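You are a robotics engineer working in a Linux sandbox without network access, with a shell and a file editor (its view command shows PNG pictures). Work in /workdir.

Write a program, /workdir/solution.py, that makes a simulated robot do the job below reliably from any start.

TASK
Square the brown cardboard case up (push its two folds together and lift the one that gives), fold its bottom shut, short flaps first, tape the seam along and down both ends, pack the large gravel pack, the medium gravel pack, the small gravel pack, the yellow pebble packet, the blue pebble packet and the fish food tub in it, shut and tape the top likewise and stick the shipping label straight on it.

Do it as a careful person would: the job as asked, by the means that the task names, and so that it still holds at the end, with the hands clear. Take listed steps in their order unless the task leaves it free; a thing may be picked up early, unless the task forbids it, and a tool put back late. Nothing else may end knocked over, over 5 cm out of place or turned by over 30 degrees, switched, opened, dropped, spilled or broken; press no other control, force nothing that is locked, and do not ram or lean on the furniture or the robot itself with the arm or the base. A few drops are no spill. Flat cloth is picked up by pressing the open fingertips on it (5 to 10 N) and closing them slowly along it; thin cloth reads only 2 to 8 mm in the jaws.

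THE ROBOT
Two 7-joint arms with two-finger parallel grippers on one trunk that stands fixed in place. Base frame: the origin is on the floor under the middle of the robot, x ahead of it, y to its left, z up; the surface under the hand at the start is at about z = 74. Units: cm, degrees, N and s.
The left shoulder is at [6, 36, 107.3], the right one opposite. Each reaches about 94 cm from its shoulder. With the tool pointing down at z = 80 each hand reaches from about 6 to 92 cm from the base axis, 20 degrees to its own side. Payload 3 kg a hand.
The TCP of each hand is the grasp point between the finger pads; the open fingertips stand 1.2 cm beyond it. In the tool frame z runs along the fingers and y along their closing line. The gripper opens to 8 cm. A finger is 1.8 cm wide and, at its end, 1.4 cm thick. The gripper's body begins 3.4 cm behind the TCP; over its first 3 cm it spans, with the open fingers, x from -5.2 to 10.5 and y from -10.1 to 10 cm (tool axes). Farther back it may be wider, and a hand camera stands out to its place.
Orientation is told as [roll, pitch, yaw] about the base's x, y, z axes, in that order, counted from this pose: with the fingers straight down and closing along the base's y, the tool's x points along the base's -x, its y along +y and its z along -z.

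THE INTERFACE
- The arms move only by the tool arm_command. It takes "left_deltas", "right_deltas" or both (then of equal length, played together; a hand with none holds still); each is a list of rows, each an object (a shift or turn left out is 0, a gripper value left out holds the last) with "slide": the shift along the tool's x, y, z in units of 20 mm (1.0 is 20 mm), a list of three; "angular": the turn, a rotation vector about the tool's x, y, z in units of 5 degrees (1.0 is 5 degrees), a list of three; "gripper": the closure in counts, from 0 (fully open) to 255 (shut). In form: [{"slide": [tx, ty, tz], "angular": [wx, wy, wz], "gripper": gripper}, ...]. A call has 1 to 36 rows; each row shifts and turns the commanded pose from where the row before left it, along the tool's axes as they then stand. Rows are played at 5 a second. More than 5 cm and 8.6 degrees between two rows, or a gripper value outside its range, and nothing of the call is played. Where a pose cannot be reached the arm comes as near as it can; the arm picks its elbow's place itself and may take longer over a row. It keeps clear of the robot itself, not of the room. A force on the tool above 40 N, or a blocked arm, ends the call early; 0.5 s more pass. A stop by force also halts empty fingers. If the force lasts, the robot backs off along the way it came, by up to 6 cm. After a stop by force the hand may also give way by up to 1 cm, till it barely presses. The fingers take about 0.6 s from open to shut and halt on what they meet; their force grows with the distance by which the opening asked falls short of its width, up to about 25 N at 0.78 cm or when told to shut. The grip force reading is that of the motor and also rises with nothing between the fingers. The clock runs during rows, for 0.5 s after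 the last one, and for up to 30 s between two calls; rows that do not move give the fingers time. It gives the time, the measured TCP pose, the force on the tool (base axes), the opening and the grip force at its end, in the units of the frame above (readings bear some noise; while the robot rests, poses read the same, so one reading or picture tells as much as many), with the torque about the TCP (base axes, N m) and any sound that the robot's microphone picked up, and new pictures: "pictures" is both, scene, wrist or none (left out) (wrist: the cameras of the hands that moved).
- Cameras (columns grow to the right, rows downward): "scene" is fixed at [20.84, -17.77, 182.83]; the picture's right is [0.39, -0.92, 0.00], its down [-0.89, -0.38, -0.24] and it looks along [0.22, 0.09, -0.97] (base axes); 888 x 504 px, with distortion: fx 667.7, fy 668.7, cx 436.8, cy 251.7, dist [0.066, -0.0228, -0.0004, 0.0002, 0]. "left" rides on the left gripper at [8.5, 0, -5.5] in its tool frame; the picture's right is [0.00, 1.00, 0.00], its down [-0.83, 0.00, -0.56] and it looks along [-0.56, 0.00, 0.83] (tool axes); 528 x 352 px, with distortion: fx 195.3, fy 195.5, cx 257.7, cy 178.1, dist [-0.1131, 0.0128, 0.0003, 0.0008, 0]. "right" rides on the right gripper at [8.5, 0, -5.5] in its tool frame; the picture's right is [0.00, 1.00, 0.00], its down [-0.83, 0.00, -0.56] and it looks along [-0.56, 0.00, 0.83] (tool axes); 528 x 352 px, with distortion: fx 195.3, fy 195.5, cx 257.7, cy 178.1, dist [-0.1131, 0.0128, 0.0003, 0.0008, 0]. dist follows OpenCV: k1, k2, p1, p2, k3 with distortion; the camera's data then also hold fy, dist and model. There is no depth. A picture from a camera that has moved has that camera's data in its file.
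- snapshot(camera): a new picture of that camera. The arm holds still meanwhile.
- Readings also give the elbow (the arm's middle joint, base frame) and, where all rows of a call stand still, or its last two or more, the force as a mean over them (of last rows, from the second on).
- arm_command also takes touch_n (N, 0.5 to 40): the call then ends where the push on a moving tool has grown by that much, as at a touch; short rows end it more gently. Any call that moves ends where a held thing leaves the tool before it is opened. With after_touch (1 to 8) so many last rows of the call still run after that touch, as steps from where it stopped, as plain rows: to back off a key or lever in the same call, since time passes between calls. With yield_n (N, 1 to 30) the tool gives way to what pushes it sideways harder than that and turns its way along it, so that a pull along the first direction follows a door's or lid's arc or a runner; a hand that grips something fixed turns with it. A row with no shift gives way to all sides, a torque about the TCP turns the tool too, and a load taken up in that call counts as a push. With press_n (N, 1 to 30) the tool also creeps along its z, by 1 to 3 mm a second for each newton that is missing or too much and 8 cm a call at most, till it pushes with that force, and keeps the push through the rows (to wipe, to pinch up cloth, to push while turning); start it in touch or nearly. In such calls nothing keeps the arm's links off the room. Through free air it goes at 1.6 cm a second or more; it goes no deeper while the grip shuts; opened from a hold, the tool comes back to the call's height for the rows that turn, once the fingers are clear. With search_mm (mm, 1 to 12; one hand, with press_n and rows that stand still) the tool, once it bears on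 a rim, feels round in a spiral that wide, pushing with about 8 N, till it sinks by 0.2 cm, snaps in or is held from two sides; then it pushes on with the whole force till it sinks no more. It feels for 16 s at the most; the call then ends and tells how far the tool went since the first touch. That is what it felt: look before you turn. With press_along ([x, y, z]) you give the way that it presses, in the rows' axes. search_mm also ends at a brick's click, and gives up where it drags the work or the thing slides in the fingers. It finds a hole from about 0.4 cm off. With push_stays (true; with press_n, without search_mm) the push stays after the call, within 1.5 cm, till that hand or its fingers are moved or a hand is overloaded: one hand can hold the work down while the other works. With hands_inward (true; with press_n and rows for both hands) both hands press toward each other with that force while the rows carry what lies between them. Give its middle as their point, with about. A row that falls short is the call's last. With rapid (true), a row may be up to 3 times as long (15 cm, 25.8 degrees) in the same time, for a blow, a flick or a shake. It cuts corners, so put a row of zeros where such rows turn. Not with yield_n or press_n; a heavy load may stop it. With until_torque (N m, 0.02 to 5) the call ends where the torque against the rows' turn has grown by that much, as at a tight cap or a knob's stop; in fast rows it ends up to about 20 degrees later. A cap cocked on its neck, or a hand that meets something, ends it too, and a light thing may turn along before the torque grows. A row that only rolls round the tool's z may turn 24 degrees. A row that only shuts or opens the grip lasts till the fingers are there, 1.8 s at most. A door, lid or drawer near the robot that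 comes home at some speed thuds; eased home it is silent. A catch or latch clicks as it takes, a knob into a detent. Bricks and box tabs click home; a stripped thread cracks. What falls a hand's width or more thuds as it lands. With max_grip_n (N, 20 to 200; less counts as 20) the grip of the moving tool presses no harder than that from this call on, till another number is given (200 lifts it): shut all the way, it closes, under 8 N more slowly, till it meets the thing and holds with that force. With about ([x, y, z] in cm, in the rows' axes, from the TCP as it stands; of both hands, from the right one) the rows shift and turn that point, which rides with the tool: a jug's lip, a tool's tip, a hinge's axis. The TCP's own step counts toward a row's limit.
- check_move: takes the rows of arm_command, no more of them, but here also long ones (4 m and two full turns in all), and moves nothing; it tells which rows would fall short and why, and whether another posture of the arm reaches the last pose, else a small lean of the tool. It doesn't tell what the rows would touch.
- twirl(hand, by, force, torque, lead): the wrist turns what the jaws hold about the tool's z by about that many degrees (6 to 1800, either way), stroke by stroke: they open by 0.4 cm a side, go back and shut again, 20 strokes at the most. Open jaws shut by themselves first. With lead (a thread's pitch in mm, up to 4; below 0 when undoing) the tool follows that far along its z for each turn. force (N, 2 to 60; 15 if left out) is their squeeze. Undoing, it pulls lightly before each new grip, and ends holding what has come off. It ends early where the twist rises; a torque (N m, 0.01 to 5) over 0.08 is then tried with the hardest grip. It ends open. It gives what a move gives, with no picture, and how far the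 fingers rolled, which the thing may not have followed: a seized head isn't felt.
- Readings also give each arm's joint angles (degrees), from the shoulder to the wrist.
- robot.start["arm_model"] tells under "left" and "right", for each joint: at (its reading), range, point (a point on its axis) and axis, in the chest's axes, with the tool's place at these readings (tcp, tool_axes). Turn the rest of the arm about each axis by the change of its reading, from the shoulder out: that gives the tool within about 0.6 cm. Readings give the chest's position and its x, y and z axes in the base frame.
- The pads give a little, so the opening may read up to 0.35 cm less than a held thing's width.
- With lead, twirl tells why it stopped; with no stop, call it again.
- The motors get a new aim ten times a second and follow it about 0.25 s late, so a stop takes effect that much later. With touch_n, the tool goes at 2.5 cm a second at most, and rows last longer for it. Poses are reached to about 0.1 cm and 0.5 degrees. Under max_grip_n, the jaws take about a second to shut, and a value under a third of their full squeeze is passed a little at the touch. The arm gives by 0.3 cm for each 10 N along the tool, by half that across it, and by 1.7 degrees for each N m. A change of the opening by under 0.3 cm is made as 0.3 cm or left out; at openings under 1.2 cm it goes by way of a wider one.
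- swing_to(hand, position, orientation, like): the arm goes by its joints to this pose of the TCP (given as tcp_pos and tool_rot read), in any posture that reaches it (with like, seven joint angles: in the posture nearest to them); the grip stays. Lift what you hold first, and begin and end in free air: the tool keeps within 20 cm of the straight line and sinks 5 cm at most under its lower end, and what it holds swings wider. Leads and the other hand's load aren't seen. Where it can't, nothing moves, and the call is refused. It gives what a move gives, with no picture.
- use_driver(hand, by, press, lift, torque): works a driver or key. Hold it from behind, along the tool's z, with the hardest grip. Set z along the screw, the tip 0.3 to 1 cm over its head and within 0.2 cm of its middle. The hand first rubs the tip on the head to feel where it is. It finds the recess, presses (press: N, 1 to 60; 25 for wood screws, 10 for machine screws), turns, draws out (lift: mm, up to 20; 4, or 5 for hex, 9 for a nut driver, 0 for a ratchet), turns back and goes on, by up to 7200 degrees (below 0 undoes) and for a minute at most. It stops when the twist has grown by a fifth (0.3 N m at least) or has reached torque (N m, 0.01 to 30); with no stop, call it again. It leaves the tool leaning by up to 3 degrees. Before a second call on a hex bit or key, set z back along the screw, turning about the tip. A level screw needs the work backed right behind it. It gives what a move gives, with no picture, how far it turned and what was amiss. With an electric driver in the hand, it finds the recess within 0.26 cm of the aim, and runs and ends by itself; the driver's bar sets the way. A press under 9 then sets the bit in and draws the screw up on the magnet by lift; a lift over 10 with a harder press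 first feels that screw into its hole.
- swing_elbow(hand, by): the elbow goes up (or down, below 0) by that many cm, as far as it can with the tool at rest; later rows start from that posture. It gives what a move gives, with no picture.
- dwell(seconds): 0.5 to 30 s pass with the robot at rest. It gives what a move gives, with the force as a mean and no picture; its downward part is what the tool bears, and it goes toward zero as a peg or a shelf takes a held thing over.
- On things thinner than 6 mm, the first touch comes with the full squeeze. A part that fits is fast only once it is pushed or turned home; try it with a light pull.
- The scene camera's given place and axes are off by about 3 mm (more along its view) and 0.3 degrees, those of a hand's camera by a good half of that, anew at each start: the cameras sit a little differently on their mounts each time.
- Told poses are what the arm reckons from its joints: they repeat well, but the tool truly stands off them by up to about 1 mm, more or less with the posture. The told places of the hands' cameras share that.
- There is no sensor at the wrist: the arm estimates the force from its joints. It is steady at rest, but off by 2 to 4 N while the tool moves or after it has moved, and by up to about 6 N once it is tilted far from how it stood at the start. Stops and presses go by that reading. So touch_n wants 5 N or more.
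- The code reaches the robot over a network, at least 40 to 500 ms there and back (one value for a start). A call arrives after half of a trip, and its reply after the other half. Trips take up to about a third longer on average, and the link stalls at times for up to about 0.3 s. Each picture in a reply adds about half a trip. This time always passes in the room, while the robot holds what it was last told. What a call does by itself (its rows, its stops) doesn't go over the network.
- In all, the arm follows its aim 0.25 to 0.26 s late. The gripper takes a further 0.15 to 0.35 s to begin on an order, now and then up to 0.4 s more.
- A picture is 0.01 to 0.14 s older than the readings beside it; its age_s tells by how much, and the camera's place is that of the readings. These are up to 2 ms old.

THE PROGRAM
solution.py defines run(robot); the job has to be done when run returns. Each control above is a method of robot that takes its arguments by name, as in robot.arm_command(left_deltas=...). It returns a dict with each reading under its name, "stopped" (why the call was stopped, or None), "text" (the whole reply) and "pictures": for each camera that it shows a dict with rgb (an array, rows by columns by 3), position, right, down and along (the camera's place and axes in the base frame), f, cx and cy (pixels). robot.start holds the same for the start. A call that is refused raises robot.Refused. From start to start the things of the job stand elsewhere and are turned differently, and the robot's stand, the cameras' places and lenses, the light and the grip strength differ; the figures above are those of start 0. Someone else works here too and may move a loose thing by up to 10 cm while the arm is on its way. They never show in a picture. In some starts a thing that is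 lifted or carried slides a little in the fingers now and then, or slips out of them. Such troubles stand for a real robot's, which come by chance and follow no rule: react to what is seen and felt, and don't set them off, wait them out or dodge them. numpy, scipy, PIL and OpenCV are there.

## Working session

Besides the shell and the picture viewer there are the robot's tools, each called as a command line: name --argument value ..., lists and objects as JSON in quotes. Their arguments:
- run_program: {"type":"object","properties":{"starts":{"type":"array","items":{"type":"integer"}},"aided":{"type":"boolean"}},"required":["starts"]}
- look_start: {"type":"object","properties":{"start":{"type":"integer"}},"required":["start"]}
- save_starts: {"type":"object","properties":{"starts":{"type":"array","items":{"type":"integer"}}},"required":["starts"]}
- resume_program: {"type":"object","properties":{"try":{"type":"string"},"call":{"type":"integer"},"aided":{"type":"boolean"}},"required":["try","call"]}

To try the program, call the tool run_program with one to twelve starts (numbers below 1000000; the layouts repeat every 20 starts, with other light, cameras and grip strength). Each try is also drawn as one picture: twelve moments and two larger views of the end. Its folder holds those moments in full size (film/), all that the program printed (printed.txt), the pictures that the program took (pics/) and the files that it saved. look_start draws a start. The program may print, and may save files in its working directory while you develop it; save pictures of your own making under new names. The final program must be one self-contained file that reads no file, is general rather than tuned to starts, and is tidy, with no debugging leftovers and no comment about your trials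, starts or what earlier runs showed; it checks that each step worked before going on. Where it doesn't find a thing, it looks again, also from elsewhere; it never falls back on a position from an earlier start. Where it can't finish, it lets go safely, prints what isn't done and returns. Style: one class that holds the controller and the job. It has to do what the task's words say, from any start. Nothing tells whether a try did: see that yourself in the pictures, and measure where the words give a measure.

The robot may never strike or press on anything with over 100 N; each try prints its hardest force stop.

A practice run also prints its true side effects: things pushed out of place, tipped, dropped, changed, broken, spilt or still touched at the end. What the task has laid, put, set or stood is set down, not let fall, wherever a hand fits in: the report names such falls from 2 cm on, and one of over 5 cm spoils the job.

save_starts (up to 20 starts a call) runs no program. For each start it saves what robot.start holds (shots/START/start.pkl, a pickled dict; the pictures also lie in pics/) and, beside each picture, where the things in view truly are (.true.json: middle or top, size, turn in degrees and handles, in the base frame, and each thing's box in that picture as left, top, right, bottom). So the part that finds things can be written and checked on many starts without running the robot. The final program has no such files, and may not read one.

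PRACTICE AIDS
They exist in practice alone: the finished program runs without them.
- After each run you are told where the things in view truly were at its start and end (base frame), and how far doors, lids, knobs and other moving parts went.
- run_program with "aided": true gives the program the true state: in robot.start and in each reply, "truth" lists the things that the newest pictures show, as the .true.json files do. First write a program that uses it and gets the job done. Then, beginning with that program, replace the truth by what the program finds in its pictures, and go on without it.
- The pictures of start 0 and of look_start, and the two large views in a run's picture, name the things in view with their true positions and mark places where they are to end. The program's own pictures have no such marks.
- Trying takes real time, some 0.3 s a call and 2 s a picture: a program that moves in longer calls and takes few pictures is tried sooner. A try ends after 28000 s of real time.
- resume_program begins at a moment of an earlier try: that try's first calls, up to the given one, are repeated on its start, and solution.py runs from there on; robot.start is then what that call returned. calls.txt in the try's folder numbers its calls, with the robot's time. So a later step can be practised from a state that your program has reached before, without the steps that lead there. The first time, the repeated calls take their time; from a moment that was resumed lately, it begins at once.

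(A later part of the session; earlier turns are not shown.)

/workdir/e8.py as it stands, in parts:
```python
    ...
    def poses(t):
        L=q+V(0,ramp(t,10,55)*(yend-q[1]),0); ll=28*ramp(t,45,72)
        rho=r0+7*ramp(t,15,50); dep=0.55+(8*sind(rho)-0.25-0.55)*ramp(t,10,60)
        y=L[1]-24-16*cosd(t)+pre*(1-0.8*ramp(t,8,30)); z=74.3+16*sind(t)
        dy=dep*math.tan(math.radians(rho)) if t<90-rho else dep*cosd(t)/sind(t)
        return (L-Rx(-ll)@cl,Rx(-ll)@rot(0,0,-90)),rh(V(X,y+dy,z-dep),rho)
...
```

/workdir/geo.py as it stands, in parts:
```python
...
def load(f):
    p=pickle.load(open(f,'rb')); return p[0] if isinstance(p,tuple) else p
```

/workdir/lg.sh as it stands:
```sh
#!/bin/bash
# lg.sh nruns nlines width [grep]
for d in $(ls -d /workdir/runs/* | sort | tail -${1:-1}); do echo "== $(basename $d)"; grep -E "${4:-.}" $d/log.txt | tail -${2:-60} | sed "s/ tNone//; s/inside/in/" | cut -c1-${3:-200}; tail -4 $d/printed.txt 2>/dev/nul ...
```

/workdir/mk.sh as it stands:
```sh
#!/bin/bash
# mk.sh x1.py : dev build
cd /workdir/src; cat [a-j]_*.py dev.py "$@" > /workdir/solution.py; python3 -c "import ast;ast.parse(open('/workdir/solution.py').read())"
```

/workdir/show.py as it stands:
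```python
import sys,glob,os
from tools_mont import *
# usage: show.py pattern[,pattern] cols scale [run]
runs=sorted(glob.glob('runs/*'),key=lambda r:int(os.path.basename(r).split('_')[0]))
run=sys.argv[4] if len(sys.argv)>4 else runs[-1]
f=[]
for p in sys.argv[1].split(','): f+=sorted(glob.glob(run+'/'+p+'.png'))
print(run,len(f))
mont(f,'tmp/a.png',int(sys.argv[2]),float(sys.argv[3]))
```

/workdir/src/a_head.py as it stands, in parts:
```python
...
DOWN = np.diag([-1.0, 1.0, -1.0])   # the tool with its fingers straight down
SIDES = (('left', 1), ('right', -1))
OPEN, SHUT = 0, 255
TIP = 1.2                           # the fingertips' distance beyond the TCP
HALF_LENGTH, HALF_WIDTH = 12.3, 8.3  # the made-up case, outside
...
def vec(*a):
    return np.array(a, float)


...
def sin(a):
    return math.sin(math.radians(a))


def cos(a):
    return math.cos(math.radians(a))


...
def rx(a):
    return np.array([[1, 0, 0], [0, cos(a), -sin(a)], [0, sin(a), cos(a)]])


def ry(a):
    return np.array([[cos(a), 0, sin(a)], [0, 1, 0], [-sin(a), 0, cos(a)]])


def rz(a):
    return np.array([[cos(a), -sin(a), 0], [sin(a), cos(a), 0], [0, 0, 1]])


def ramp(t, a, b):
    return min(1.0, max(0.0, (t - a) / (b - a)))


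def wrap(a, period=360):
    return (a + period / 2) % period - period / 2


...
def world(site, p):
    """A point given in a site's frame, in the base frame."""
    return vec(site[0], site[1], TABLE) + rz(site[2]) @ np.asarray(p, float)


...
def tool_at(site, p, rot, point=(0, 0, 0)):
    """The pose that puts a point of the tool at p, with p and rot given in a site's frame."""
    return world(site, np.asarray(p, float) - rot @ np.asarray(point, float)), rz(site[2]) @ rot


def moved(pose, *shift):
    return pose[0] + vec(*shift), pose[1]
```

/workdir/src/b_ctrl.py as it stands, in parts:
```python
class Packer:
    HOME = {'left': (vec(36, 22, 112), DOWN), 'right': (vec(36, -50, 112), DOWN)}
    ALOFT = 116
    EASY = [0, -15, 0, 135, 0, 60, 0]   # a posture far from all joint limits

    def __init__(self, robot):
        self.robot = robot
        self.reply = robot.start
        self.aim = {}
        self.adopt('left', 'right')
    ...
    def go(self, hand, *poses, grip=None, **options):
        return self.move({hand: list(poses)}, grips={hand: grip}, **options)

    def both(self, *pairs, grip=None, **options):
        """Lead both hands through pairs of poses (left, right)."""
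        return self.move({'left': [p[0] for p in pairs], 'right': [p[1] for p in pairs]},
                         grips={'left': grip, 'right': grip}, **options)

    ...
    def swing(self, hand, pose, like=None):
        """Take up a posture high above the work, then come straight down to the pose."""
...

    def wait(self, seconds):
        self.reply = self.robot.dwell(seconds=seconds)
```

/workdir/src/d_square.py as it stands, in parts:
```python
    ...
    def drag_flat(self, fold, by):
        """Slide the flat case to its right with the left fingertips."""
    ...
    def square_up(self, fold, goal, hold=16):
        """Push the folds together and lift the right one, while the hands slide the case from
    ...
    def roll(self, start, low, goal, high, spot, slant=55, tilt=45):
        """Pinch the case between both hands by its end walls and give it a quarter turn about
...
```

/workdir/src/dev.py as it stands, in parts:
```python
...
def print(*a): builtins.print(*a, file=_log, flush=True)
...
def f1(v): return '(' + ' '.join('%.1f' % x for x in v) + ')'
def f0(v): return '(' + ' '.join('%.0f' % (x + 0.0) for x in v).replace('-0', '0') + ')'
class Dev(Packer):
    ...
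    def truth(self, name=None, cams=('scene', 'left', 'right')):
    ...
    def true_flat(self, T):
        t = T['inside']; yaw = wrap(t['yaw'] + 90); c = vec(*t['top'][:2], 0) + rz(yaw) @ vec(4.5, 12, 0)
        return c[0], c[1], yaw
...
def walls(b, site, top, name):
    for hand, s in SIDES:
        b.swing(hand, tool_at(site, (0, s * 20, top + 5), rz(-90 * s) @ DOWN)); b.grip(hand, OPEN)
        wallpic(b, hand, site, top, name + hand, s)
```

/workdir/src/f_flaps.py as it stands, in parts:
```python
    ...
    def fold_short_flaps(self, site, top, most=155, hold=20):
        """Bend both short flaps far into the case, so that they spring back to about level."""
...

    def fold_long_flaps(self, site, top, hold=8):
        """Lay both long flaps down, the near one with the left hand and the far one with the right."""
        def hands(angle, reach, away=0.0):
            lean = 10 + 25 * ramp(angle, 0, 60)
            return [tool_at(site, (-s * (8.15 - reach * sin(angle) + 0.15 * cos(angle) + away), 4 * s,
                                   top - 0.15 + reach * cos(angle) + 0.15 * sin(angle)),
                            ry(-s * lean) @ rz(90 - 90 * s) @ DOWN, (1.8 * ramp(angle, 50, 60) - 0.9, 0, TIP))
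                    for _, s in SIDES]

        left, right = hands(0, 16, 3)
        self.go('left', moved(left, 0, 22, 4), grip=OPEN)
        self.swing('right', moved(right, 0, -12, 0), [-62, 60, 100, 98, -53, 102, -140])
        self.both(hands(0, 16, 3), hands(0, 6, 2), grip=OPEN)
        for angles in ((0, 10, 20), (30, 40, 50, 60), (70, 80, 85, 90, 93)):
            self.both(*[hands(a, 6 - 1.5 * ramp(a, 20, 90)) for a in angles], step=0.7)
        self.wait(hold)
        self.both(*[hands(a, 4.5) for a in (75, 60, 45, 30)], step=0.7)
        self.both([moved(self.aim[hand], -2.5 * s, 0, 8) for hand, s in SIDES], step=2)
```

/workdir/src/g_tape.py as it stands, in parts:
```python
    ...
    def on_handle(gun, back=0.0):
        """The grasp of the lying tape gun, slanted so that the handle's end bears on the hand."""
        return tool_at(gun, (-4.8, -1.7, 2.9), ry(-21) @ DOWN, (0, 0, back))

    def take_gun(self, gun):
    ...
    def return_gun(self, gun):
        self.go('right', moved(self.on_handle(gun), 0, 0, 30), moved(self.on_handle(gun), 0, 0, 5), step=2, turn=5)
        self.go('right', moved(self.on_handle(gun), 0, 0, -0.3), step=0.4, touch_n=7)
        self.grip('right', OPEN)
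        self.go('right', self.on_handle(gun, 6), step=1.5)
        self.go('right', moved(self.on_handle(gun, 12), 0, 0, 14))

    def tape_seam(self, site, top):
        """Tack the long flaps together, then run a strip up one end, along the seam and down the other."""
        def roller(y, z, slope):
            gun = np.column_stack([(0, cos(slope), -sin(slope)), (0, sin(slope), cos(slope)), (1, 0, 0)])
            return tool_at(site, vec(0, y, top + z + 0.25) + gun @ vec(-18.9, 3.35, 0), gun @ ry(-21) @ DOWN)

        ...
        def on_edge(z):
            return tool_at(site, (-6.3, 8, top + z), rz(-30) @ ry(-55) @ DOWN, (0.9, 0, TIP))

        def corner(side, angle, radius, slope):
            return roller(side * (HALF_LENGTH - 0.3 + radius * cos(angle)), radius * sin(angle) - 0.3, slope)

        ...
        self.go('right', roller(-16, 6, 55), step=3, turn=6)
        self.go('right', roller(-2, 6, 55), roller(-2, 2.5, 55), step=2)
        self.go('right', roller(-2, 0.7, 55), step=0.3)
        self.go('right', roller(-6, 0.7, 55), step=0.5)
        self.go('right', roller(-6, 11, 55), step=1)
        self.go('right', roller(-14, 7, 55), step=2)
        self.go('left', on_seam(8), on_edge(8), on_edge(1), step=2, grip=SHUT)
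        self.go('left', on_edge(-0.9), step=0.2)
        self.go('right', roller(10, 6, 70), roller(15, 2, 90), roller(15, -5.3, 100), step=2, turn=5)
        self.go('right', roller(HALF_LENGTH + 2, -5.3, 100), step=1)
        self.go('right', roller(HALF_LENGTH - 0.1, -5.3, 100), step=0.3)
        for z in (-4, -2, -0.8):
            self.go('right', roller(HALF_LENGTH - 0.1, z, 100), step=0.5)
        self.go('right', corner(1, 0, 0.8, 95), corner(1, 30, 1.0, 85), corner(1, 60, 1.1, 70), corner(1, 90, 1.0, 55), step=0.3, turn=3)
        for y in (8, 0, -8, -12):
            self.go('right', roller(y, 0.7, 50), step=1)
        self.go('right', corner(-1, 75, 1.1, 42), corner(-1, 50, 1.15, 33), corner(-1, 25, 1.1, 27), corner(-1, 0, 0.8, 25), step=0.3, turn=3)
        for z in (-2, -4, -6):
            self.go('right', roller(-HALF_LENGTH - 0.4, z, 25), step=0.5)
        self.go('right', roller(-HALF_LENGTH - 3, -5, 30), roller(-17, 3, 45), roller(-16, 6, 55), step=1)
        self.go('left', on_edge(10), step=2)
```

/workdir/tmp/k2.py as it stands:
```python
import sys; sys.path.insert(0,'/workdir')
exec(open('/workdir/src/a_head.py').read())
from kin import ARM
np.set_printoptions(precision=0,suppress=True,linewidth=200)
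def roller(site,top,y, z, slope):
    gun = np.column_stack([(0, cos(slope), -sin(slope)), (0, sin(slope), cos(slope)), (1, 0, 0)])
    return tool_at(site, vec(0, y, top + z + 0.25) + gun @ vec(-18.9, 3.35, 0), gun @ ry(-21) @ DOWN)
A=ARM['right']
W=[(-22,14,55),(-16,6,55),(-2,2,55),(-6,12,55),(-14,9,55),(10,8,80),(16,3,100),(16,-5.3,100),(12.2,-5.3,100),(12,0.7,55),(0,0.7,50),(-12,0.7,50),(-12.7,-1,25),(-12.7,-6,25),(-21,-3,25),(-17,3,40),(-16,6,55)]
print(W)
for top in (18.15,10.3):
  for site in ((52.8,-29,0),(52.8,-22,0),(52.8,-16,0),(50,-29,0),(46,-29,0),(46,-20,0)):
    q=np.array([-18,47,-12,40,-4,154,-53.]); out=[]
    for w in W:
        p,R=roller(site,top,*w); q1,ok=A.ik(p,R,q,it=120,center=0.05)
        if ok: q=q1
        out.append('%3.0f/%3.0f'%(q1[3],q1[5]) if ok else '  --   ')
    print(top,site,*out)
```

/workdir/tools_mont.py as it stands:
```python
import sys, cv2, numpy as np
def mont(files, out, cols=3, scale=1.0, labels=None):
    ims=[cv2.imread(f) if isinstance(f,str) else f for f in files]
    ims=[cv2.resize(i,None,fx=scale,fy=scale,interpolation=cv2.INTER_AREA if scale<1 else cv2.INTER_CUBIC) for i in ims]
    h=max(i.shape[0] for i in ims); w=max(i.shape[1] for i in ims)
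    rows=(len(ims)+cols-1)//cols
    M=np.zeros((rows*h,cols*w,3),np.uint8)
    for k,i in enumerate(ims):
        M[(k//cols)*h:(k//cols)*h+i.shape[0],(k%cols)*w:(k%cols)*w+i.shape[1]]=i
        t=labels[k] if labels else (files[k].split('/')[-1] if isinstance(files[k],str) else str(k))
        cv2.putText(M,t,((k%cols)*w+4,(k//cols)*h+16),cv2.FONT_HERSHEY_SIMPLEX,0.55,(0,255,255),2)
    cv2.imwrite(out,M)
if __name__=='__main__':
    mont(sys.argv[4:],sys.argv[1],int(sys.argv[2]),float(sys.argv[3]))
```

resume_program --try "054_start6" --call 125

```text
start 6: the program ran to its end; ended at 310 s after 10 calls; force stops 0; side effects: none; picture: runs/057_start6/film.png
truly, at the start (base frame, cm): brown cardboard case middle [64.0, -10.0, 74.1], turned -90.0 degrees; large gravel pack middle [63.3, 14.9, 76.3], turned 2.0 degrees; brown cardboard case inside top [59.5, -10.0, 82.3], turned -90.0 degrees; medium gravel pack middle [62.7, 23.2, 76.0], turned 5.0 degrees; small gravel pack middle [62.0, 31.4, 75.8], turned 8.0 degrees; yellow pebble packet middle [52.6, 14.1, 75.7], turned 6.0 degrees; blue pebble packet middle [52.0, 22.3, 75.7], turned 1.0 degrees; fish food tub middle [51.4, 30.6, 76.3], turned 4.0 degrees; shipping label middle [81.5, -45.0, 81.5], turned -90.0 degrees; brown cardboard case back bottom flap middle [55.0, -26.0, 75.0], turned to 0.0 degrees (shut 90.0, open 0.0); brown cardboard case back wall middle [64.0, -26.0, 75.0], turned to 178.0 degrees (shut 90.0, open 0.0); brown cardboard case front bottom flap middle [55.0, -10.0, 74.1], turned to 0.0 degrees (shut 90.0, open 0.0); order tray middle [58.2, 22.8, 74.6], turned 4.0 degrees; brown cardboard case back top flap middle [73.1, -26.0, 75.0], turned to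 0.0 degrees (shut 90.0, open 0.0); brown cardboard case left bottom flap middle [55.3, -6.0, 74.8], turned to 0.0 degrees (shut 90.0, open 0.0); brown cardboard case left wall middle [64.0, -6.0, 74.8], turned to 2.0 degrees (shut 90.0, open 0.0)
truly, at the end (base frame, cm): brown cardboard case middle [44.9, -28.8, 87.0], turned -90.0 degrees; large gravel pack middle [63.3, 14.9, 76.3], turned 2.0 degrees; brown cardboard case inside top [53.1, -28.8, 91.5], turned -90.0 degrees; medium gravel pack middle [62.7, 23.2, 76.0], turned 5.0 degrees; small gravel pack middle [62.0, 31.4, 75.8], turned 8.0 degrees; yellow pebble packet middle [52.6, 14.1, 75.7], turned 6.0 degrees; blue pebble packet middle [52.0, 22.3, 75.7], turned 1.0 degrees; fish food tub middle [51.4, 30.6, 76.3], turned 4.0 degrees; shipping label middle [81.5, -45.0, 81.5], turned -90.0 degrees; brown cardboard case right wall middle [53.1, -41.1, 87.0], turned to 88.9 degrees (shut 90.0, open 0.0); brown cardboard case left wall middle [53.1, -16.8, 87.0], turned to 88.9 degrees (shut 90.0, open 0.0); brown cardboard case right bottom flap middle [53.2, -37.0, 91.6], turned to 91.4 degrees (shut 90.0, open 0.0); brown cardboard case left bottom flap middle [53.1, -20.8, 91.6], turned to 90.8 degrees (shut 90.0, open 0.0); brown cardboard case right top flap middle [53.1, -41.1, 78.3], turned to -0.0 degrees (shut 90.0, open 0.0); brown cardboard case left top flap middle [53.1, -16.8, 78.3], turned to -0.0 degrees (shut 90.0, open 0.0); brown cardboard case back bottom flap middle [57.2, -29.1, 92.0], turned to 90.3 degrees (shut 90.0, open 0.0)
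truly, parts that move: brown cardboard case back bottom flap turns from 90 (shut) to 0 (open) degrees: 0 at the start, 0 to 90.3 on the way, 90.3 at the end; brown cardboard case back wall turns from 90 (shut) to 0 (open) degrees: 178 at the start, 91.1 to 178 on the way, 91.1 at the end; brown cardboard case front bottom flap turns from 90 (shut) to 0 (open) degrees: 0 at the start, 0 to 90.3 on the way, 90.3 at the end; brown cardboard case back top flap turns from 90 (shut) to 0 (open) degrees: 0 at the start, 0 to 0 on the way, 0 at the end; brown cardboard case left bottom flap turns from 90 (shut) to 0 (open) degrees: 0 at the start, 0 to 90.8 on the way, 90.8 at the end; brown cardboard case left wall turns from 90 (shut) to 0 (open) degrees: 2 at the start, 2 to 88.9 on the way, 88.9 at the end; brown cardboard case left top flap turns from 90 (shut) to 0 (open) degrees: -0 at the start, -0 to -0 on the way, -0 at the end; brown cardboard case front top flap turns from 90 (shut) to 0 (open) degrees: 0.8 at the start, 0.8 to 0.9 on the way, 0.9 at the end
```

```bash
cd /workdir; ./lg.sh 1 60 190; python3 show.py wleft,wright 2 1.2
```

```text
== 057_start6
runs/057_start6 2
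```

View /workdir/tmp/a.png

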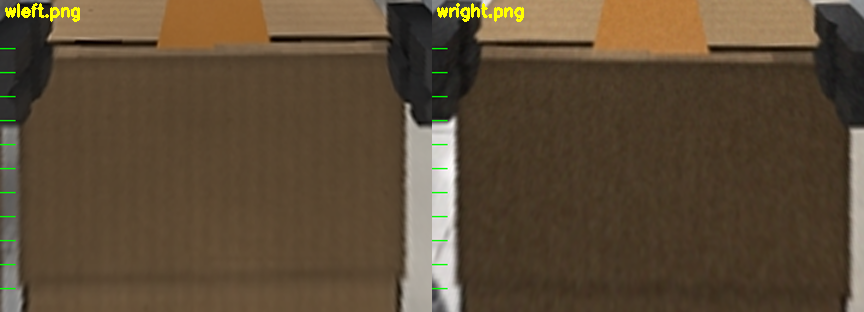

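```bash
cd /workdir; python3 - <<'E'
s=open('tmp/k2.py').read()
s=s.replace('-18.9','-17.3')
a=s.index('W=['); b=s.index('print(W)')
s=s[:a]+"W=[(-16,6,55),(-6,11,55),(10,6,70),(15,2,76),(15,-4.5,76),(12,0.7,55),(-12,0.7,40),(-13.3,0,15),(-13.2,-5,15),(-13.2,-5,10),(-13.2,-5,5),(-17,3,40)]\n"+s[b:]
s=s.replace("((52.8,-29,0),(52.8,-22,0),(52.8,-16,0),(50,-29,0),(46,-29,0),(46,-20,0))","((52.8,-29,0),(52.8,-26,0),(52.8,-23,0),(52.8,-20,0),(52.8,-17,0),(46,-29,0),(44,-20,0))")
open('tmp/k2.py','w').write(s)
E
python3 tmp/k2.py
```

```text
[(-16, 6, 55), (-6, 11, 55), (10, 6, 70), (15, 2, 76), (15, -4.5, 76), (12, 0.7, 55), (-12, 0.7, 40), (-13.3, 0, 15), (-13.2, -5, 15), (-13.2, -5, 10), (-13.2, -5, 5), (-17, 3, 40)]
18.15 (52.8, -29, 0)  54/156  56/160  66/149  66/144  72/137  76/141  61/150  39/159  41/155  27/161   --      --   
18.15 (52.8, -26, 0)  58/154  58/159  65/148  63/144  69/137  76/140  65/148  50/155  51/150  46/153  39/156  55/154
18.15 (52.8, -23, 0)  62/153  61/158  63/147  59/143  66/137  75/139  69/147  57/152  58/147  54/149  50/151  60/152
18.15 (52.8, -20, 0)  65/152  62/157  61/147  55/143  62/137  73/138  72/146  63/149  63/145  60/146  57/148  64/151
18.15 (52.8, -17, 0)  67/151  64/155  58/146  49/143  57/137  72/138  74/145  67/147  67/143  65/144  62/145  68/149
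18.15 (46, -29, 0)  82/145  83/150  90/140  89/134  94/127  97/133  87/139  77/142  77/138  74/139  72/140  79/143
18.15 (44, -20, 0)  94/142  92/146  91/135  88/129  92/123 100/127  99/135  94/136  94/131  92/132  90/132  94/139
10.3 (52.8, -29, 0)  65/145  69/148  76/138  73/134  76/128  82/132  66/141  38/154  27/155   --      --      --   
10.3 (52.8, -26, 0)  69/144  71/147  74/138  71/134  73/128  81/131  70/139  50/148  46/146  35/151   --     62/144
10.3 (52.8, -23, 0)  72/143  73/146  72/137  67/134  70/128  80/130  73/138  57/145  54/142  48/145  39/150  67/143
10.3 (52.8, -20, 0)  74/142  74/145  70/137  63/134  66/128  78/130  76/137  63/143  60/140  55/142  49/145  70/141
10.3 (52.8, -17, 0)  76/141  75/144  67/136  58/134  61/129  76/129  78/136  67/141  65/137  61/139  56/141  73/140
10.3 (46, -29, 0)  89/135  92/140  97/130  95/125  97/118 102/124  90/130  76/136  74/132  71/134  67/136  84/134
10.3 (44, -20, 0) 101/132 101/136  98/126  93/121  95/115 104/119 103/126  94/129  92/125  89/126  87/127  98/130
```

```bash
cd /workdir; python3 - <<'E'
import json,glob,numpy as np
for n in range(20):
    T={}
    for f in glob.glob(f'shots/{n}/pics/*.true.json'):
        d=json.load(open(f)); d=d if isinstance(d,list) else d.get('things',d)
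        for t in d: T[t['name']]=t
    g=lambda k:next((t for m,t in T.items() if k in m),None)
    tr=g('tray'); l=g('label'); gun=g('gun')
    s=''
    if tr:
        a=np.radians(tr['yaw']); h=abs(np.sin(a))*tr['size'][0]/2+abs(np.cos(a))*tr['size'][1]/2; s='tray %s y%.0f edge %.1f'%(tr['centre'][:2],tr['yaw'],tr['centre'][1]-h)
    print(n,'label',l and l['centre'][:2],l and l['yaw'],'gun',gun and (gun['centre'][:2],gun['yaw']),s, 'large',g('large') and g('large')['centre'][:2])
E
```

```text
0 label [66.5, -55.0] -90.0 gun None tray [46.0, 6.5] y-90 edge -4.5 large [37.7, 2.0]
1 label [63.6, -49.3] -88.0 gun None tray [41.7, 22.9] y6 edge 8.8 large [47.1, 15.1]
2 label [71.5, -45.0] -90.0 gun None tray [49.5, 27.4] y91 edge 16.2 large [57.7, 32.0]
3 label [66.9, -50.0] -90.0 gun None tray [43.2, 12.6] y-178 edge -0.8 large [38.3, 20.7]
4 label [72.0, -44.7] -89.0 gun None tray [50.3, 17.6] y-93 edge 5.9 large [41.8, 13.5]
5 label [76.5, -50.0] -90.0 gun None tray [53.6, 12.9] y-89 edge 1.7 large [45.4, 8.3]
6 label [81.5, -45.0] -90.0 gun None tray [58.2, 22.8] y4 edge 9.1 large [63.3, 14.9]
7 label [69.5, -44.8] -90.0 gun None tray [44.7, 17.2] y-88 edge 5.8 large [36.5, 12.5]
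8 label [81.5, -45.0] -90.0 gun None tray [59.8, 28.0] y-94 edge 16.1 large [51.2, 24.1]
9 label [81.5, -45.0] -90.0 gun None tray [61.0, 16.5] y-90 edge 5.5 large [52.7, 12.0]
10 label [66.5, -45.0] -90.0 gun None tray [46.0, 16.5] y-90 edge 5.5 large [37.7, 12.0]
11 label [66.5, -45.0] -90.0 gun None tray [43.4, 25.2] y-90 edge 14.2 large [35.1, 20.7]
12 label [63.4, -44.9] -89.0 gun None  large [31.0, 15.0]
13 label [74.5, -44.9] -89.0 gun None tray [49.3, 18.9] y-94 edge 7.0 large [40.7, 14.9]
14 label [64.8, -44.0] -91.0 gun None  large [31.4, 13.4]
15 label [61.5, -55.0] -90.0 gun None  large [32.7, 2.0]
16 label [71.5, -45.0] -90.0 gun None tray [50.9, 18.6] y-89 edge 7.4 large [42.7, 14.0]
17 label [61.5, -45.0] -90.0 gun None tray [41.0, 16.5] y-90 edge 5.5 large [32.7, 12.0]
18 label [61.5, -45.0] -90.0 gun None tray [41.0, 16.5] y-90 edge 5.5 large [32.7, 12.0]
19 label [61.5, -45.0] -90.0 gun None  large [32.7, 12.0]
```

```bash
cd /workdir
cd src; python3 - <<'E'
s=open('g_tape.py').read()
s=s.replace("(-4.8, -1.7, 2.9)","(-3.2, -1.7, 2.9)").replace("-18.9","-17.3")
a=s.index("        self.go('right', roller(10, 6, 70)"); b=s.index("        self.go('left', on_edge(10)")
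s=s[:a]+'''        end = HALF_LENGTH
        self.go('right', roller(10, 6, 70), roller(15, 2, 76), roller(15, -4.4, 76), step=2, turn=5)
        self.go('right', roller(end, -4.4, 76), step=1)
        self.go('right', roller(end, -3, 72), step=0.4, turn=2)
        self.go('right', roller(end, -1, 62), step=0.4, turn=2)
        self.go('right', corner(1, 0, 0.7, 58), corner(1, 30, 1.0, 55), corner(1, 60, 1.0, 55), corner(1, 90, 0.9, 55), step=0.3, turn=3)
        for y in (8, 0, -8, -12):
            self.go('right', roller(y, 0.7, 50), step=1)
        self.go('right', roller(-end - 1, 1, 40), roller(-end - 2, 0, 25), roller(-end - 2, -1, 12), step=0.7, turn=5)
        self.go('right', roller(-end - 0.8, -1, 12), step=0.3)
        for z in (-2.5, -4, -5):
            self.go('right', roller(-end - 0.8, z, 12), step=0.4)
        self.go('right', roller(-end - 3, -5, 20), roller(-17, 3, 45), roller(-17, 8, 55), step=1)
'''+s[b:]
open('g_tape.py','w').write(s)
E
cat > x5.py <<'E'
def main(b):
    T = b.T(); fold = b.true_flat(T); l = T['label']['centre']; edge = l[0] - 37.7; print('fold', f1(fold), edge)
    tray = T['large']['centre'][1] - 6.5
    b.verbose = False
    if fold[2] < -10:
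        b.drag_flat(fold, 3); fold = b.true_flat(b.truth(None, ('left',))); print('fold', f1(fold))
    x = min(55, max(43, edge + 19.5))
    b.square_up(fold, (x, min(fold[1] - 10, -14), 0))
    def inside(*cams):
        t = b.truth(None, cams or ('scene', 'right'))['inside']; return (*t['top'][:2], wrap(t['yaw'] + 90))
    c = inside(); b.show = ('inside',)
    work = (min(52.8, max(46, edge + 19)), min(-21, tray - 23), 0)
    b.roll((*world(c, (4.5, 0, 0))[:2], c[2]), 8.3, work, 13, (0, 4), tilt=30 + 15 * ramp(x, 43, 50))
    site = inside()
    b.fold_short_flaps(site, 18.15)
    b.fold_long_flaps(site, 18.15)
    b.go('left', moved(b.aim['left'], -3, 25, 6))
    site = inside()
    b.swing('right', (vec(l[0] - 17, l[1] - 12, 108), DOWN))
    g = b.truth(None, ('right',))['gun']; gun = (*g['centre'][:2], g['yaw'])
    b.take_gun(gun)
    b.verbose = True; b.show = ()
    b.tape_seam(site, 18.15)
    b.return_gun(gun)
    b.verbose = False; b.show = ('inside',)
    walls(b, site, 18.15, 'w')
    site = inside(); print(site)
E
cd ..; ./mk.sh x5.py
```

```text
(no output)
```

run_program --starts '[6,15]' --aided true

```text
start 6: the program ran to its end; ended at 298 s after 124 calls; force stops 0; side effects: none; picture: runs/058_start6/film.png
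truly, at the start (base frame, cm): brown cardboard case middle [64.0, -10.0, 74.1], turned -90.0 degrees; large gravel pack middle [63.3, 14.9, 76.3], turned 2.0 degrees; brown cardboard case inside top [59.5, -10.0, 82.3], turned -90.0 degrees; medium gravel pack middle [62.7, 23.2, 76.0], turned 5.0 degrees; small gravel pack middle [62.0, 31.4, 75.8], turned 8.0 degrees; yellow pebble packet middle [52.6, 14.1, 75.7], turned 6.0 degrees; blue pebble packet middle [52.0, 22.3, 75.7], turned 1.0 degrees; fish food tub middle [51.4, 30.6, 76.3], turned 4.0 degrees; shipping label middle [81.5, -45.0, 81.5], turned -90.0 degrees; brown cardboard case back bottom flap middle [55.0, -26.0, 75.0], turned to 0.0 degrees (shut 90.0, open 0.0); brown cardboard case back wall middle [64.0, -26.0, 75.0], turned to 178.0 degrees (shut 90.0, open 0.0); brown cardboard case front bottom flap middle [55.0, -10.0, 74.1], turned to 0.0 degrees (shut 90.0, open 0.0); order tray middle [58.2, 22.8, 74.6], turned 4.0 degrees; brown cardboard case back top flap middle [73.1, -26.0, 75.0], turned to 0.0 degrees (shut 90.0, open 0.0); brown cardboard case left bottom flap middle [55.3, -6.0, 74.8], turned to 0.0 degrees (shut 90.0, open 0.0); brown cardboard case left wall middle [64.0, -6.0, 74.8], turned to 2.0 degrees (shut 90.0, open 0.0)
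truly, at the end (base frame, cm): brown cardboard case middle [45.3, -20.3, 87.0], turned -87.0 degrees; large gravel pack middle [63.3, 14.9, 76.3], turned 2.0 degrees; brown cardboard case inside top [53.4, -19.8, 91.5], turned -87.0 degrees; medium gravel pack middle [62.7, 23.2, 76.0], turned 5.0 degrees; small gravel pack middle [62.0, 31.4, 75.8], turned 8.0 degrees; yellow pebble packet middle [52.6, 14.1, 75.7], turned 6.0 degrees; blue pebble packet middle [52.0, 22.3, 75.7], turned 1.0 degrees; fish food tub middle [51.4, 30.6, 76.3], turned 4.0 degrees; shipping label middle [81.5, -45.0, 81.5], turned -90.0 degrees; brown cardboard case left wall middle [52.8, -7.9, 87.0], turned to 88.4 degrees (shut 90.0, open 0.0); brown cardboard case left bottom flap middle [52.9, -11.9, 91.7], turned to 90.0 degrees (shut 90.0, open 0.0); brown cardboard case right wall middle [54.2, -32.2, 87.0], turned to 88.4 degrees (shut 90.0, open 0.0); brown cardboard case right bottom flap middle [54.0, -28.1, 91.5], turned to 92.4 degrees (shut 90.0, open 0.0); brown cardboard case left top flap middle [52.8, -7.9, 78.3], turned to 0.0 degrees (shut 90.0, open 0.0); brown cardboard case right top flap middle [54.1, -32.2, 78.3], turned to -0.0 degrees (shut 90.0, open 0.0); brown cardboard case front bottom flap middle [49.4, -20.0, 92.0], turned to 90.3 degrees (shut 90.0, open 0.0)
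truly, parts that move: brown cardboard case back bottom flap turns from 90 (shut) to 0 (open) degrees: 0 at the start, 0 to 90.3 on the way, 90.2 at the end; brown cardboard case back wall turns from 90 (shut) to 0 (open) degrees: 178 at the start, 46.8 to 178 on the way, 91.6 at the end; brown cardboard case front bottom flap turns from 90 (shut) to 0 (open) degrees: 0 at the start, 0 to 90.3 on the way, 90.3 at the end; brown cardboard case back top flap turns from 90 (shut) to 0 (open) degrees: 0 at the start, 0 to 1.5 on the way, 1.5 at the end; brown cardboard case left bottom flap turns from 90 (shut) to 0 (open) degrees: 0 at the start, 0 to 147.3 on the way, 90 at the end; brown cardboard case left wall turns from 90 (shut) to 0 (open) degrees: 2 at the start, 2 to 133.2 on the way, 88.4 at the end; brown cardboard case left top flap turns from 90 (shut) to 0 (open) degrees: 0 at the start, 0 to 0 on the way, 0 at the end; brown cardboard case front top flap turns from 90 (shut) to 0 (open) degrees: 0 at the start, 0 to 2.8 on the way, 2.8 at the end

start 15: the program ran to its end; ended at 303 s after 121 calls; force stops 0; side effects: none; picture: runs/058_start15/film.png
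truly, at the start (base frame, cm): brown cardboard case middle [38.9, -24.4, 74.1], turned -92.0 degrees; large gravel pack middle [32.7, 2.0, 76.3], turned -92.0 degrees; brown cardboard case inside top [34.5, -24.3, 82.3], turned -92.0 degrees; medium gravel pack middle [41.0, 2.0, 76.0], turned -89.0 degrees; small gravel pack middle [49.3, 2.0, 75.8], turned -86.0 degrees; yellow pebble packet middle [32.7, 12.7, 75.7], turned -88.0 degrees; blue pebble packet middle [41.0, 12.7, 75.7], turned -93.0 degrees; fish food tub middle [49.3, 12.7, 76.3], turned -90.0 degrees; shipping label middle [61.5, -55.0, 81.5], turned -90.0 degrees; brown cardboard case back wall middle [38.4, -40.4, 75.0], turned to 178.0 degrees (shut 90.0, open 0.0); brown cardboard case left wall middle [39.1, -20.4, 74.8], turned to 2.0 degrees (shut 90.0, open 0.0); brown cardboard case front top flap middle [48.0, -24.7, 74.1], turned to 0.0 degrees (shut 90.0, open 0.0); brown cardboard case back top flap middle [47.4, -40.7, 75.0], turned to 0.0 degrees (shut 90.0, open 0.0); brown cardboard case left top flap middle [47.7, -20.7, 74.8], turned to 0.0 degrees (shut 90.0, open 0.0); teal t-shirt middle [71.1, 22.9, 77.4], its own corners (two of the hem, then the upper outer ends) [[72.3, 19.7, 75.2], [73.0, 22.3, 74.5], [79.8, 28.8, 74.5], [61.2, 20.2, 74.6]], the middle of its top edge [69.5, 27.3, 74.6], 21% lying open; brown cardboard case front bottom flap middle [29.9, -24.1, 74.1], turned to 0.0 degrees (shut 90.0, open 0.0)
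truly, at the end (base frame, cm): brown cardboard case middle [39.0, -26.2, 87.0], turned -84.0 degrees; large gravel pack middle [32.7, 2.0, 76.3], turned -92.0 degrees; brown cardboard case inside top [47.1, -25.3, 91.5], turned -84.0 degrees; medium gravel pack middle [41.0, 2.0, 76.0], turned -89.0 degrees; small gravel pack middle [49.3, 2.0, 75.8], turned -86.0 degrees; yellow pebble packet middle [32.7, 12.7, 75.7], turned -88.0 degrees; blue pebble packet middle [41.0, 12.7, 75.7], turned -93.0 degrees; fish food tub middle [49.3, 12.7, 76.3], turned -90.0 degrees; shipping label middle [61.5, -55.0, 81.5], turned -90.0 degrees; brown cardboard case left wall middle [45.9, -13.6, 87.0], turned to 87.6 degrees (shut 90.0, open 0.0); brown cardboard case left bottom flap middle [46.1, -17.6, 91.7], turned to 90.1 degrees (shut 90.0, open 0.0); brown cardboard case right wall middle [48.3, -37.8, 87.0], turned to 87.6 degrees (shut 90.0, open 0.0); brown cardboard case right bottom flap middle [48.1, -33.7, 91.4], turned to 93.8 degrees (shut 90.0, open 0.0); brown cardboard case left top flap middle [45.9, -13.6, 78.3], turned to 0.1 degrees (shut 90.0, open 0.0); brown cardboard case front bottom flap middle [43.0, -25.8, 92.0], turned to 90.3 degrees (shut 90.0, open 0.0); brown cardboard case right top flap middle [48.3, -37.8, 78.3], turned to -0.0 degrees (shut 90.0, open 0.0)
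truly, parts that move: brown cardboard case back wall turns from 90 (shut) to 0 (open) degrees: 178 at the start, 45.6 to 178 on the way, 92.4 at the end; brown cardboard case left wall turns from 90 (shut) to 0 (open) degrees: 2 at the start, 2 to 134.4 on the way, 87.6 at the end; brown cardboard case front top flap turns from 90 (shut) to 0 (open) degrees: 0 at the start, 0 to 1.7 on the way, 1.7 at the end; brown cardboard case back top flap turns from 90 (shut) to 0 (open) degrees: 0 at the start, 0 to 0.9 on the way, 0.4 at the end; brown cardboard case left top flap turns from 90 (shut) to 0 (open) degrees: 0 at the start, 0 to 0.1 on the way, 0.1 at the end; brown cardboard case front bottom flap turns from 90 (shut) to 0 (open) degrees: 0 at the start, 0 to 90.3 on the way, 90.3 at the end; brown cardboard case left bottom flap turns from 90 (shut) to 0 (open) degrees: 0 at the start, 0 to 148 on the way, 90.1 at the end; brown cardboard case back bottom flap turns from 90 (shut) to 0 (open) degrees: 0 at the start, 0 to 90.3 on the way, 90.2 at the end
```

```bash
cd /workdir; ./lg.sh 2 36 130 | sed 's/bB=90 fB=90//; s/lB=9. //; s/lW=.. //'
```

```text
== 058_start15
tape_seam:375 L(33.2 2.4 115.9) F(0 2 -1) bB=53 fB=53 rB=94 
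tape_seam:375 L(46.1 -18.6 107.5) F(-1 0 0) bB=53 fB=53 fT=1 rB=94 
tape_seam:376 L(46.1 -18.5 100.6) F(0 1 1) bB=53 fB=53 fT=1 rB=94 
tape_seam:377 L(46.2 -18.6 94.0) F(0 1 7) bB=84 bT=1 fB=84 fT=1 rB=94 
tape_seam:378 L(46.2 -18.6 93.6) F(1 1 11) w7.84 bB=90 bT=1 fB=90 fT=1 rB=94 
tape_seam:379 R(46.7 -49.2 114.4) F(3 6 -3) w2.21 bB=90 bT=1 fB=90 fT=1 rB=94 
tape_seam:380 R(46.3 -35.2 110.8) F(3 4 -1) w2.21 bB=90 bT=1 fB=90 fT=1 rB=94 
tape_seam:381 R(46.4 -35.3 109.3) F(3 4 8) w2.21 bB=90 bT=1 fB=90 fT=1 rB=94  heard: rip
tape_seam:382 R(46.4 -39.1 109.2) F(2 6 5) w2.21  fT=1 rB=94  heard: rip
tape_seam:383 R(46.3 -39.2 119.3) F(2 4 -5) w2.21 bB=90 bT=1 fB=90 fT=1 rB=94  heard: snap
tape_seam:384 R(46.5 -47.2 115.3) F(3 5 -3) w2.21 bB=90 bT=1 fB=90 fT=1 rB=94 
tape_seam:385 L(39.5 -17.9 94.6) F(0 1 0)  fT=1 rB=94 
tape_seam:386 L(39.4 -18.1 93.5) F(0 1 22)  fT=1 rB=94 
tape_seam:388 R(45.7 -11.9 105.3) F(2 4 -3) w2.21  fT=1 rB=94 
tape_seam:389 R(45.8 -14.4 105.4) F(3 11 -2) w2.21  fT=1 rB=94 
tape_seam:390 R(45.8 -15.8 106.7) F(3 9 -4) w2.24  fT=1 rB=94 
tape_seam:391 R(45.9 -18.7 108.0) F(2 9 -4) w2.21  fT=2 rB=94  heard: rip
tape_seam:392 R(45.9 -21.1 108.9) F(3 8 -2) w2.21  fT=2 rB=94  heard: rip
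tape_seam:394 R(46.1 -26.6 108.4) F(2 7 3) w2.24  fT=2 rB=94  heard: rip
tape_seam:394 R(46.2 -34.6 108.4) F(3 6 4) w2.24  fT=2 rB=94  heard: rip, rip
tape_seam:394 R(46.4 -42.6 108.4) F(4 5 4) w2.24  fT=2 rB=94  heard: rip, rip
tape_seam:394 R(46.5 -46.6 108.4) F(3 6 4) w2.24  fT=2 rB=94  heard: rip
tape_seam:395 R(46.6 -56.5 98.1) F(3 5 -4) w2.21  fT=2 rB=94 
tape_seam:396 R(46.6 -55.6 98.1) F(4 0 -4) w2.21  fT=2 rB=94  heard: rip
tape_seam:398 R(46.6 -55.6 96.6) F(3 1 -3) w2.21  fT=2 rB=94  heard: rip
tape_seam:398 R(46.6 -55.6 95.1) F(1 1 -3) w2.21  fT=2 rB=94  heard: rip
tape_seam:398 R(46.6 -55.6 94.0) F(2 1 -4) w2.21  fT=2 rB=94 
tape_seam:399 R(46.6 -50.2 116.2) F(2 5 -2) w2.21  fT=2 rB=94  heard: snap
tape_seam:400 L(39.4 -18.0 103.5) F(-1 1 0)  fT=2 rB=94 
return_gu:354 R(41.2 -74.1 81.7) F(1 0 -2) w2.21  fT=2 rB=94 
return_gu:355 R(41.1 -74.1 76.9) F(-1 0 -1) w2.21  fT=2 rB=94 touch
return_gu:356 R(41.1 -74.1 77.0) F(-1 1 4)  fT=2 rB=94 
return_gu:357 R(39.2 -74.4 82.5) F(0 0 0)  fT=2 rB=94 
return_gu:358 R(37.1 -74.8 102.1) F(0 1 1)  fT=2 rB=94 
  truth None t=302 fB=90 rB=94 in(47.1 -25.3 91.5) y-84
(47.1, -25.3, 6.0)
== 058_start6
tape_seam:375 L(40.2 8.5 116.2) F(-2 -1 -2) fB=51 rB=92 
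tape_seam:375 L(52.8 -12.9 107.5) F(-1 -1 -1) bB=53 fB=51 rB=92 
tape_seam:376 L(52.8 -13.0 100.5) F(-1 -2 -2) bB=53 fB=51 rB=92 
tape_seam:377 L(52.8 -12.9 94.0) F(-1 1 8) w7.87 bB=85 fB=85 rB=92 
tape_seam:378 L(52.9 -13.0 93.6) F(-1 2 13) w7.82  
tape_seam:379 R(52.4 -43.7 114.5) F(0 2 -4) w2.21  
tape_seam:380 R(52.6 -29.6 111.1) F(-1 2 -4) w2.21  
tape_seam:381 R(52.6 -29.6 109.4) F(0 1 4) w2.21   heard: rip
tape_seam:382 R(52.5 -33.7 109.4) F(-1 3 3) w2.21   heard: rip
tape_seam:383 R(52.5 -33.6 119.5) F(-1 3 -6) w2.21   heard: snap
tape_seam:384 R(52.3 -41.7 115.5) F(-1 3 -3) w2.21  
tape_seam:385 L(46.1 -12.2 94.6) F(0 0 0)  rB=92 
tape_seam:386 L(46.0 -12.3 93.6) F(-1 2 25)  fT=2 
tape_seam:388 R(52.9 -6.3 105.7) F(-1 1 -4) w2.21  fT=2 
tape_seam:389 R(52.8 -8.8 105.7) F(1 9 -6) w2.21  fT=2  heard: rip
tape_seam:390 R(52.8 -10.1 107.0) F(0 6 -5) w2.21  fT=2  heard: rip
tape_seam:391 R(52.8 -13.2 108.3) F(-1 7 -5) w2.21  fT=2  heard: rip
tape_seam:392 R(52.8 -15.5 109.2) F(-1 5 -3) w2.21  fT=2 
tape_seam:394 R(52.6 -21.0 108.6) F(-2 4 3) w2.21  fT=2  heard: rip
tape_seam:394 R(52.5 -28.9 108.7) F(-1 3 4) w2.21  rB=92  heard: rip, rip
tape_seam:394 R(52.3 -37.0 108.6) F(0 5 3) w2.21  fT=2  heard: rip
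tape_seam:394 R(52.3 -41.0 108.6) F(-1 4 3) w2.21  fT=2  heard: rip
tape_seam:395 R(52.1 -50.9 98.2) F(-2 4 -4) w2.21  fT=2 
tape_seam:396 R(52.1 -49.9 98.1) F(0 -2 -5) w2.21  fT=3  heard: rip
tape_seam:398 R(52.1 -49.9 96.7) F(0 -2 -1) w2.21  fT=3  heard: rip
tape_seam:398 R(52.1 -49.9 95.2) F(-1 -2 -3) w2.21  fT=3  heard: rip
tape_seam:398 R(52.1 -50.0 94.1) F(-2 -2 -4) w2.21  fT=3 
tape_seam:399 R(52.2 -44.6 116.4) F(-2 3 -4) w2.21  fT=3  heard: snap
tape_seam:400 L(46.2 -12.1 103.5) F(-3 0 -1)  rB=92 
return_gu:354 R(61.0 -59.1 81.6) F(2 -1 -4) w2.21  rB=92 
return_gu:355 R(60.8 -59.1 77.0) F(2 -3 -1) w2.21  rB=92 touch
return_gu:356 R(60.9 -59.1 77.2) F(0 -1 4)  rB=92 
return_gu:357 R(59.1 -59.5 82.5) F(1 -2 0)  rB=92 
return_gu:358 R(56.9 -60.0 102.0) F(1 -2 -1)  rB=92 
  truth None t=298 fB=90 rB=92 in(53.4 -19.8 91.5) y-87
(53.4, -19.8, 3.0)
```

```bash
cd /workdir; python3 - <<'E'
import cv2,numpy as np
cv2.imwrite('tmp/a.png',np.hstack([cv2.imread(f'runs/058_start{n}/w{h}.png') for n in (6,15) for h in ('left','right')]))
E
grep truth runs/058_start*/log.txt | cut -c1-160
```

```text
runs/058_start15/log.txt:  truth None t=77 lW=92 case(43.2 -34.4 74.1) y-90 t0
runs/058_start15/log.txt:  truth None t=100 lW=86 inside(46.1 -26.6 91.5) y-89 tNone
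runs/058_start15/log.txt:  truth None t=172 bB=53 fB=53 fT=1 lB=90 lW=88 rB=94 inside(46.3 -26.1 91.5) y-89 tNone
runs/058_start15/log.txt:  truth None t=180 bB=53 fB=53 lB=90 lW=88 rB=94
runs/058_start15/log.txt:  truth None t=302 fB=90 lB=90 lW=88 rB=94 inside(47.1 -25.3 91.5) y-84 tNone
runs/058_start6/log.txt:  truth None t=83 lW=90 case(55.2 -25.8 74.1) y-90 t0
runs/058_start6/log.txt:  truth None t=105 lW=90 inside(53.0 -20.8 91.5) y-91 tNone
runs/058_start6/log.txt:  truth None t=173 bB=53 bT=2 fB=51 lB=90 lW=88 rB=92 inside(52.8 -20.5 91.5) y-91 tNone
runs/058_start6/log.txt:  truth None t=179 bB=53 fB=51 lB=90 lW=88 rB=92 inside(52.8 -20.5 91.5) y-91 tNone
runs/058_start6/log.txt:  truth None t=298 fB=90 lB=90 lW=88 rB=92 inside(53.4 -19.8 91.5) y-87 tNone
```

View /workdir/tmp/a.png

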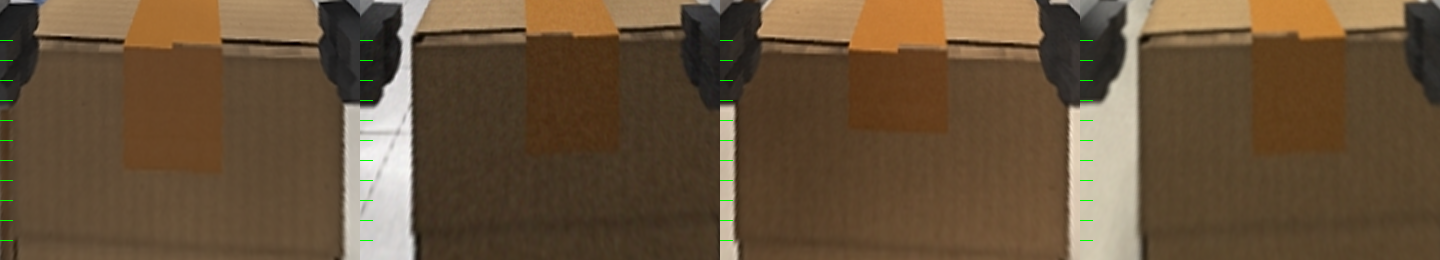

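```bash
cd /workdir/src; python3 - <<'E'
s=open('g_tape.py').read()
s=s.replace("roller(15, 2, 76), roller(15, -4.4, 76)","roller(15, 2, 82), roller(15, -4.6, 82)").replace("roller(end, -4.4, 76)","roller(end, -4.6, 82)").replace("roller(end, -3, 72)","roller(end, -3, 79)").replace("roller(end, -1, 62)","roller(end, -1, 68)").replace("corner(1, 0, 0.7, 58), corner(1, 30, 1.0, 55)","corner(1, 0, 0.7, 62), corner(1, 30, 1.0, 58)")
open('g_tape.py','w').write(s)
s=open('b_ctrl.py').read()
s=s.replace("    def wait(","""    def home(self, *hands):
        for hand in hands or self.HOME:
            self.swing(hand, self.HOME[hand])

    def wait(""")
s=s.replace("vec(36, 22, 112)","vec(36, 22, 116)").replace("vec(36, -50, 112)","vec(36, -50, 116)")
open('b_ctrl.py','w').write(s)
s=open('f_flaps.py').read()
s+='''
    def flare_flaps(self, site, top, most=100, hold=6):
        """Bend all four top flaps outward, so that a hand can work in the case."""
        def short(angle, reach, back=0.0):
            return [tool_at(site, (0, s * (11.85 + reach * sin(angle) - back),
                                   top - 0.45 + reach * cos(angle) + 0.15 * sin(angle)),
                            rx(-s * 10) @ DOWN, (0, -s * 4, TIP)) for _, s in SIDES]

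        def long(angle, reach, back=0.0):
            return [tool_at(site, (-s * (8 + reach * sin(angle) - back), 4 * s,
                                   top - 0.15 + reach * cos(angle) + 0.15 * sin(angle)),
                            ry(-s * (20 - 20 * ramp(angle, 20, 70))) @ rz(90 - 90 * s) @ DOWN, (0.9, 0, TIP))
                    for _, s in SIDES]

        for hands in (short, long):
            if hands is long:
                self.reach_across(hands(0, 14, 1.5))
            self.both(hands(0, 14, 1.5), hands(0, 6, 1.5), grip=OPEN, step=2)
            for angles in ((0, 15, 30), (45, 60, 75), (90, most)):
                self.both(*[hands(a, 6 - 1.5 * ramp(a, 20, 90)) for a in angles], step=0.7)
            self.wait(hold)
            self.both(*[hands(a, 4.5) for a in (85, 70, 55, 40)], step=0.7)
            self.both([moved(self.aim[hand], 0, 0, 10) for hand, _ in SIDES], step=2)
'''
s=s.replace("""        left, right = hands(0, 16, 3)
        self.go('left', moved(left, 0, 22, 4), grip=OPEN)
        self.swing('right', moved(right, 0, -12, 0), [-62, 60, 100, 98, -53, 102, -140])
""","""        self.reach_across(hands(0, 16, 3))
""")
s=s.replace("    def fold_long_flaps(","""    def reach_across(self, poses):
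        \"\"\"Get ready for the left hand at the near flap and the right at the far one, elbow out of the way.\"\"\"
        self.go('left', moved(poses[0], 0, 22, 4), grip=OPEN)
        self.swing('right', moved(poses[1], 0, -12, 0), [-62, 60, 100, 98, -53, 102, -140])

    def fold_long_flaps(""")
open('f_flaps.py','w').write(s)
E
cat >> dev.py <<'E'
def inside(b, *cams):
    t = b.truth(None, cams or ('scene', 'right', 'left'))['inside']; return (*t['top'][:2], wrap(t['yaw'] + 90))
E
cat > x6.py <<'E'
def main(b):
    b.show = ('inside',); b.home()
    T = b.truth(None); site = inside(b); l = T['label']['centre']; edge = l[0] - 37.7
    work = (min(52.8, max(46, edge + 19)), -21 if edge > 30 else -27.5, 0)
    b.roll(site, 13, work, 8.3, (-4, 1))
    print(f0(b.reply['left_joint angles']), f0(b.reply['right_joint angles']))
    c = inside(b); print(c)
    b.roll((*world(c, (-4.5, 0, 0))[:2], c[2]), 8.3, work, 5.15, (-3.5, 5.2), slant=48)
    print(f0(b.reply['left_joint angles']), f0(b.reply['right_joint angles']))
    site = inside(b)
    b.flare_flaps(site, 10.3)
    b.home(); b.truth('f')
E
cd ..; ./mk.sh x6.py
```

```text
(no output)
```

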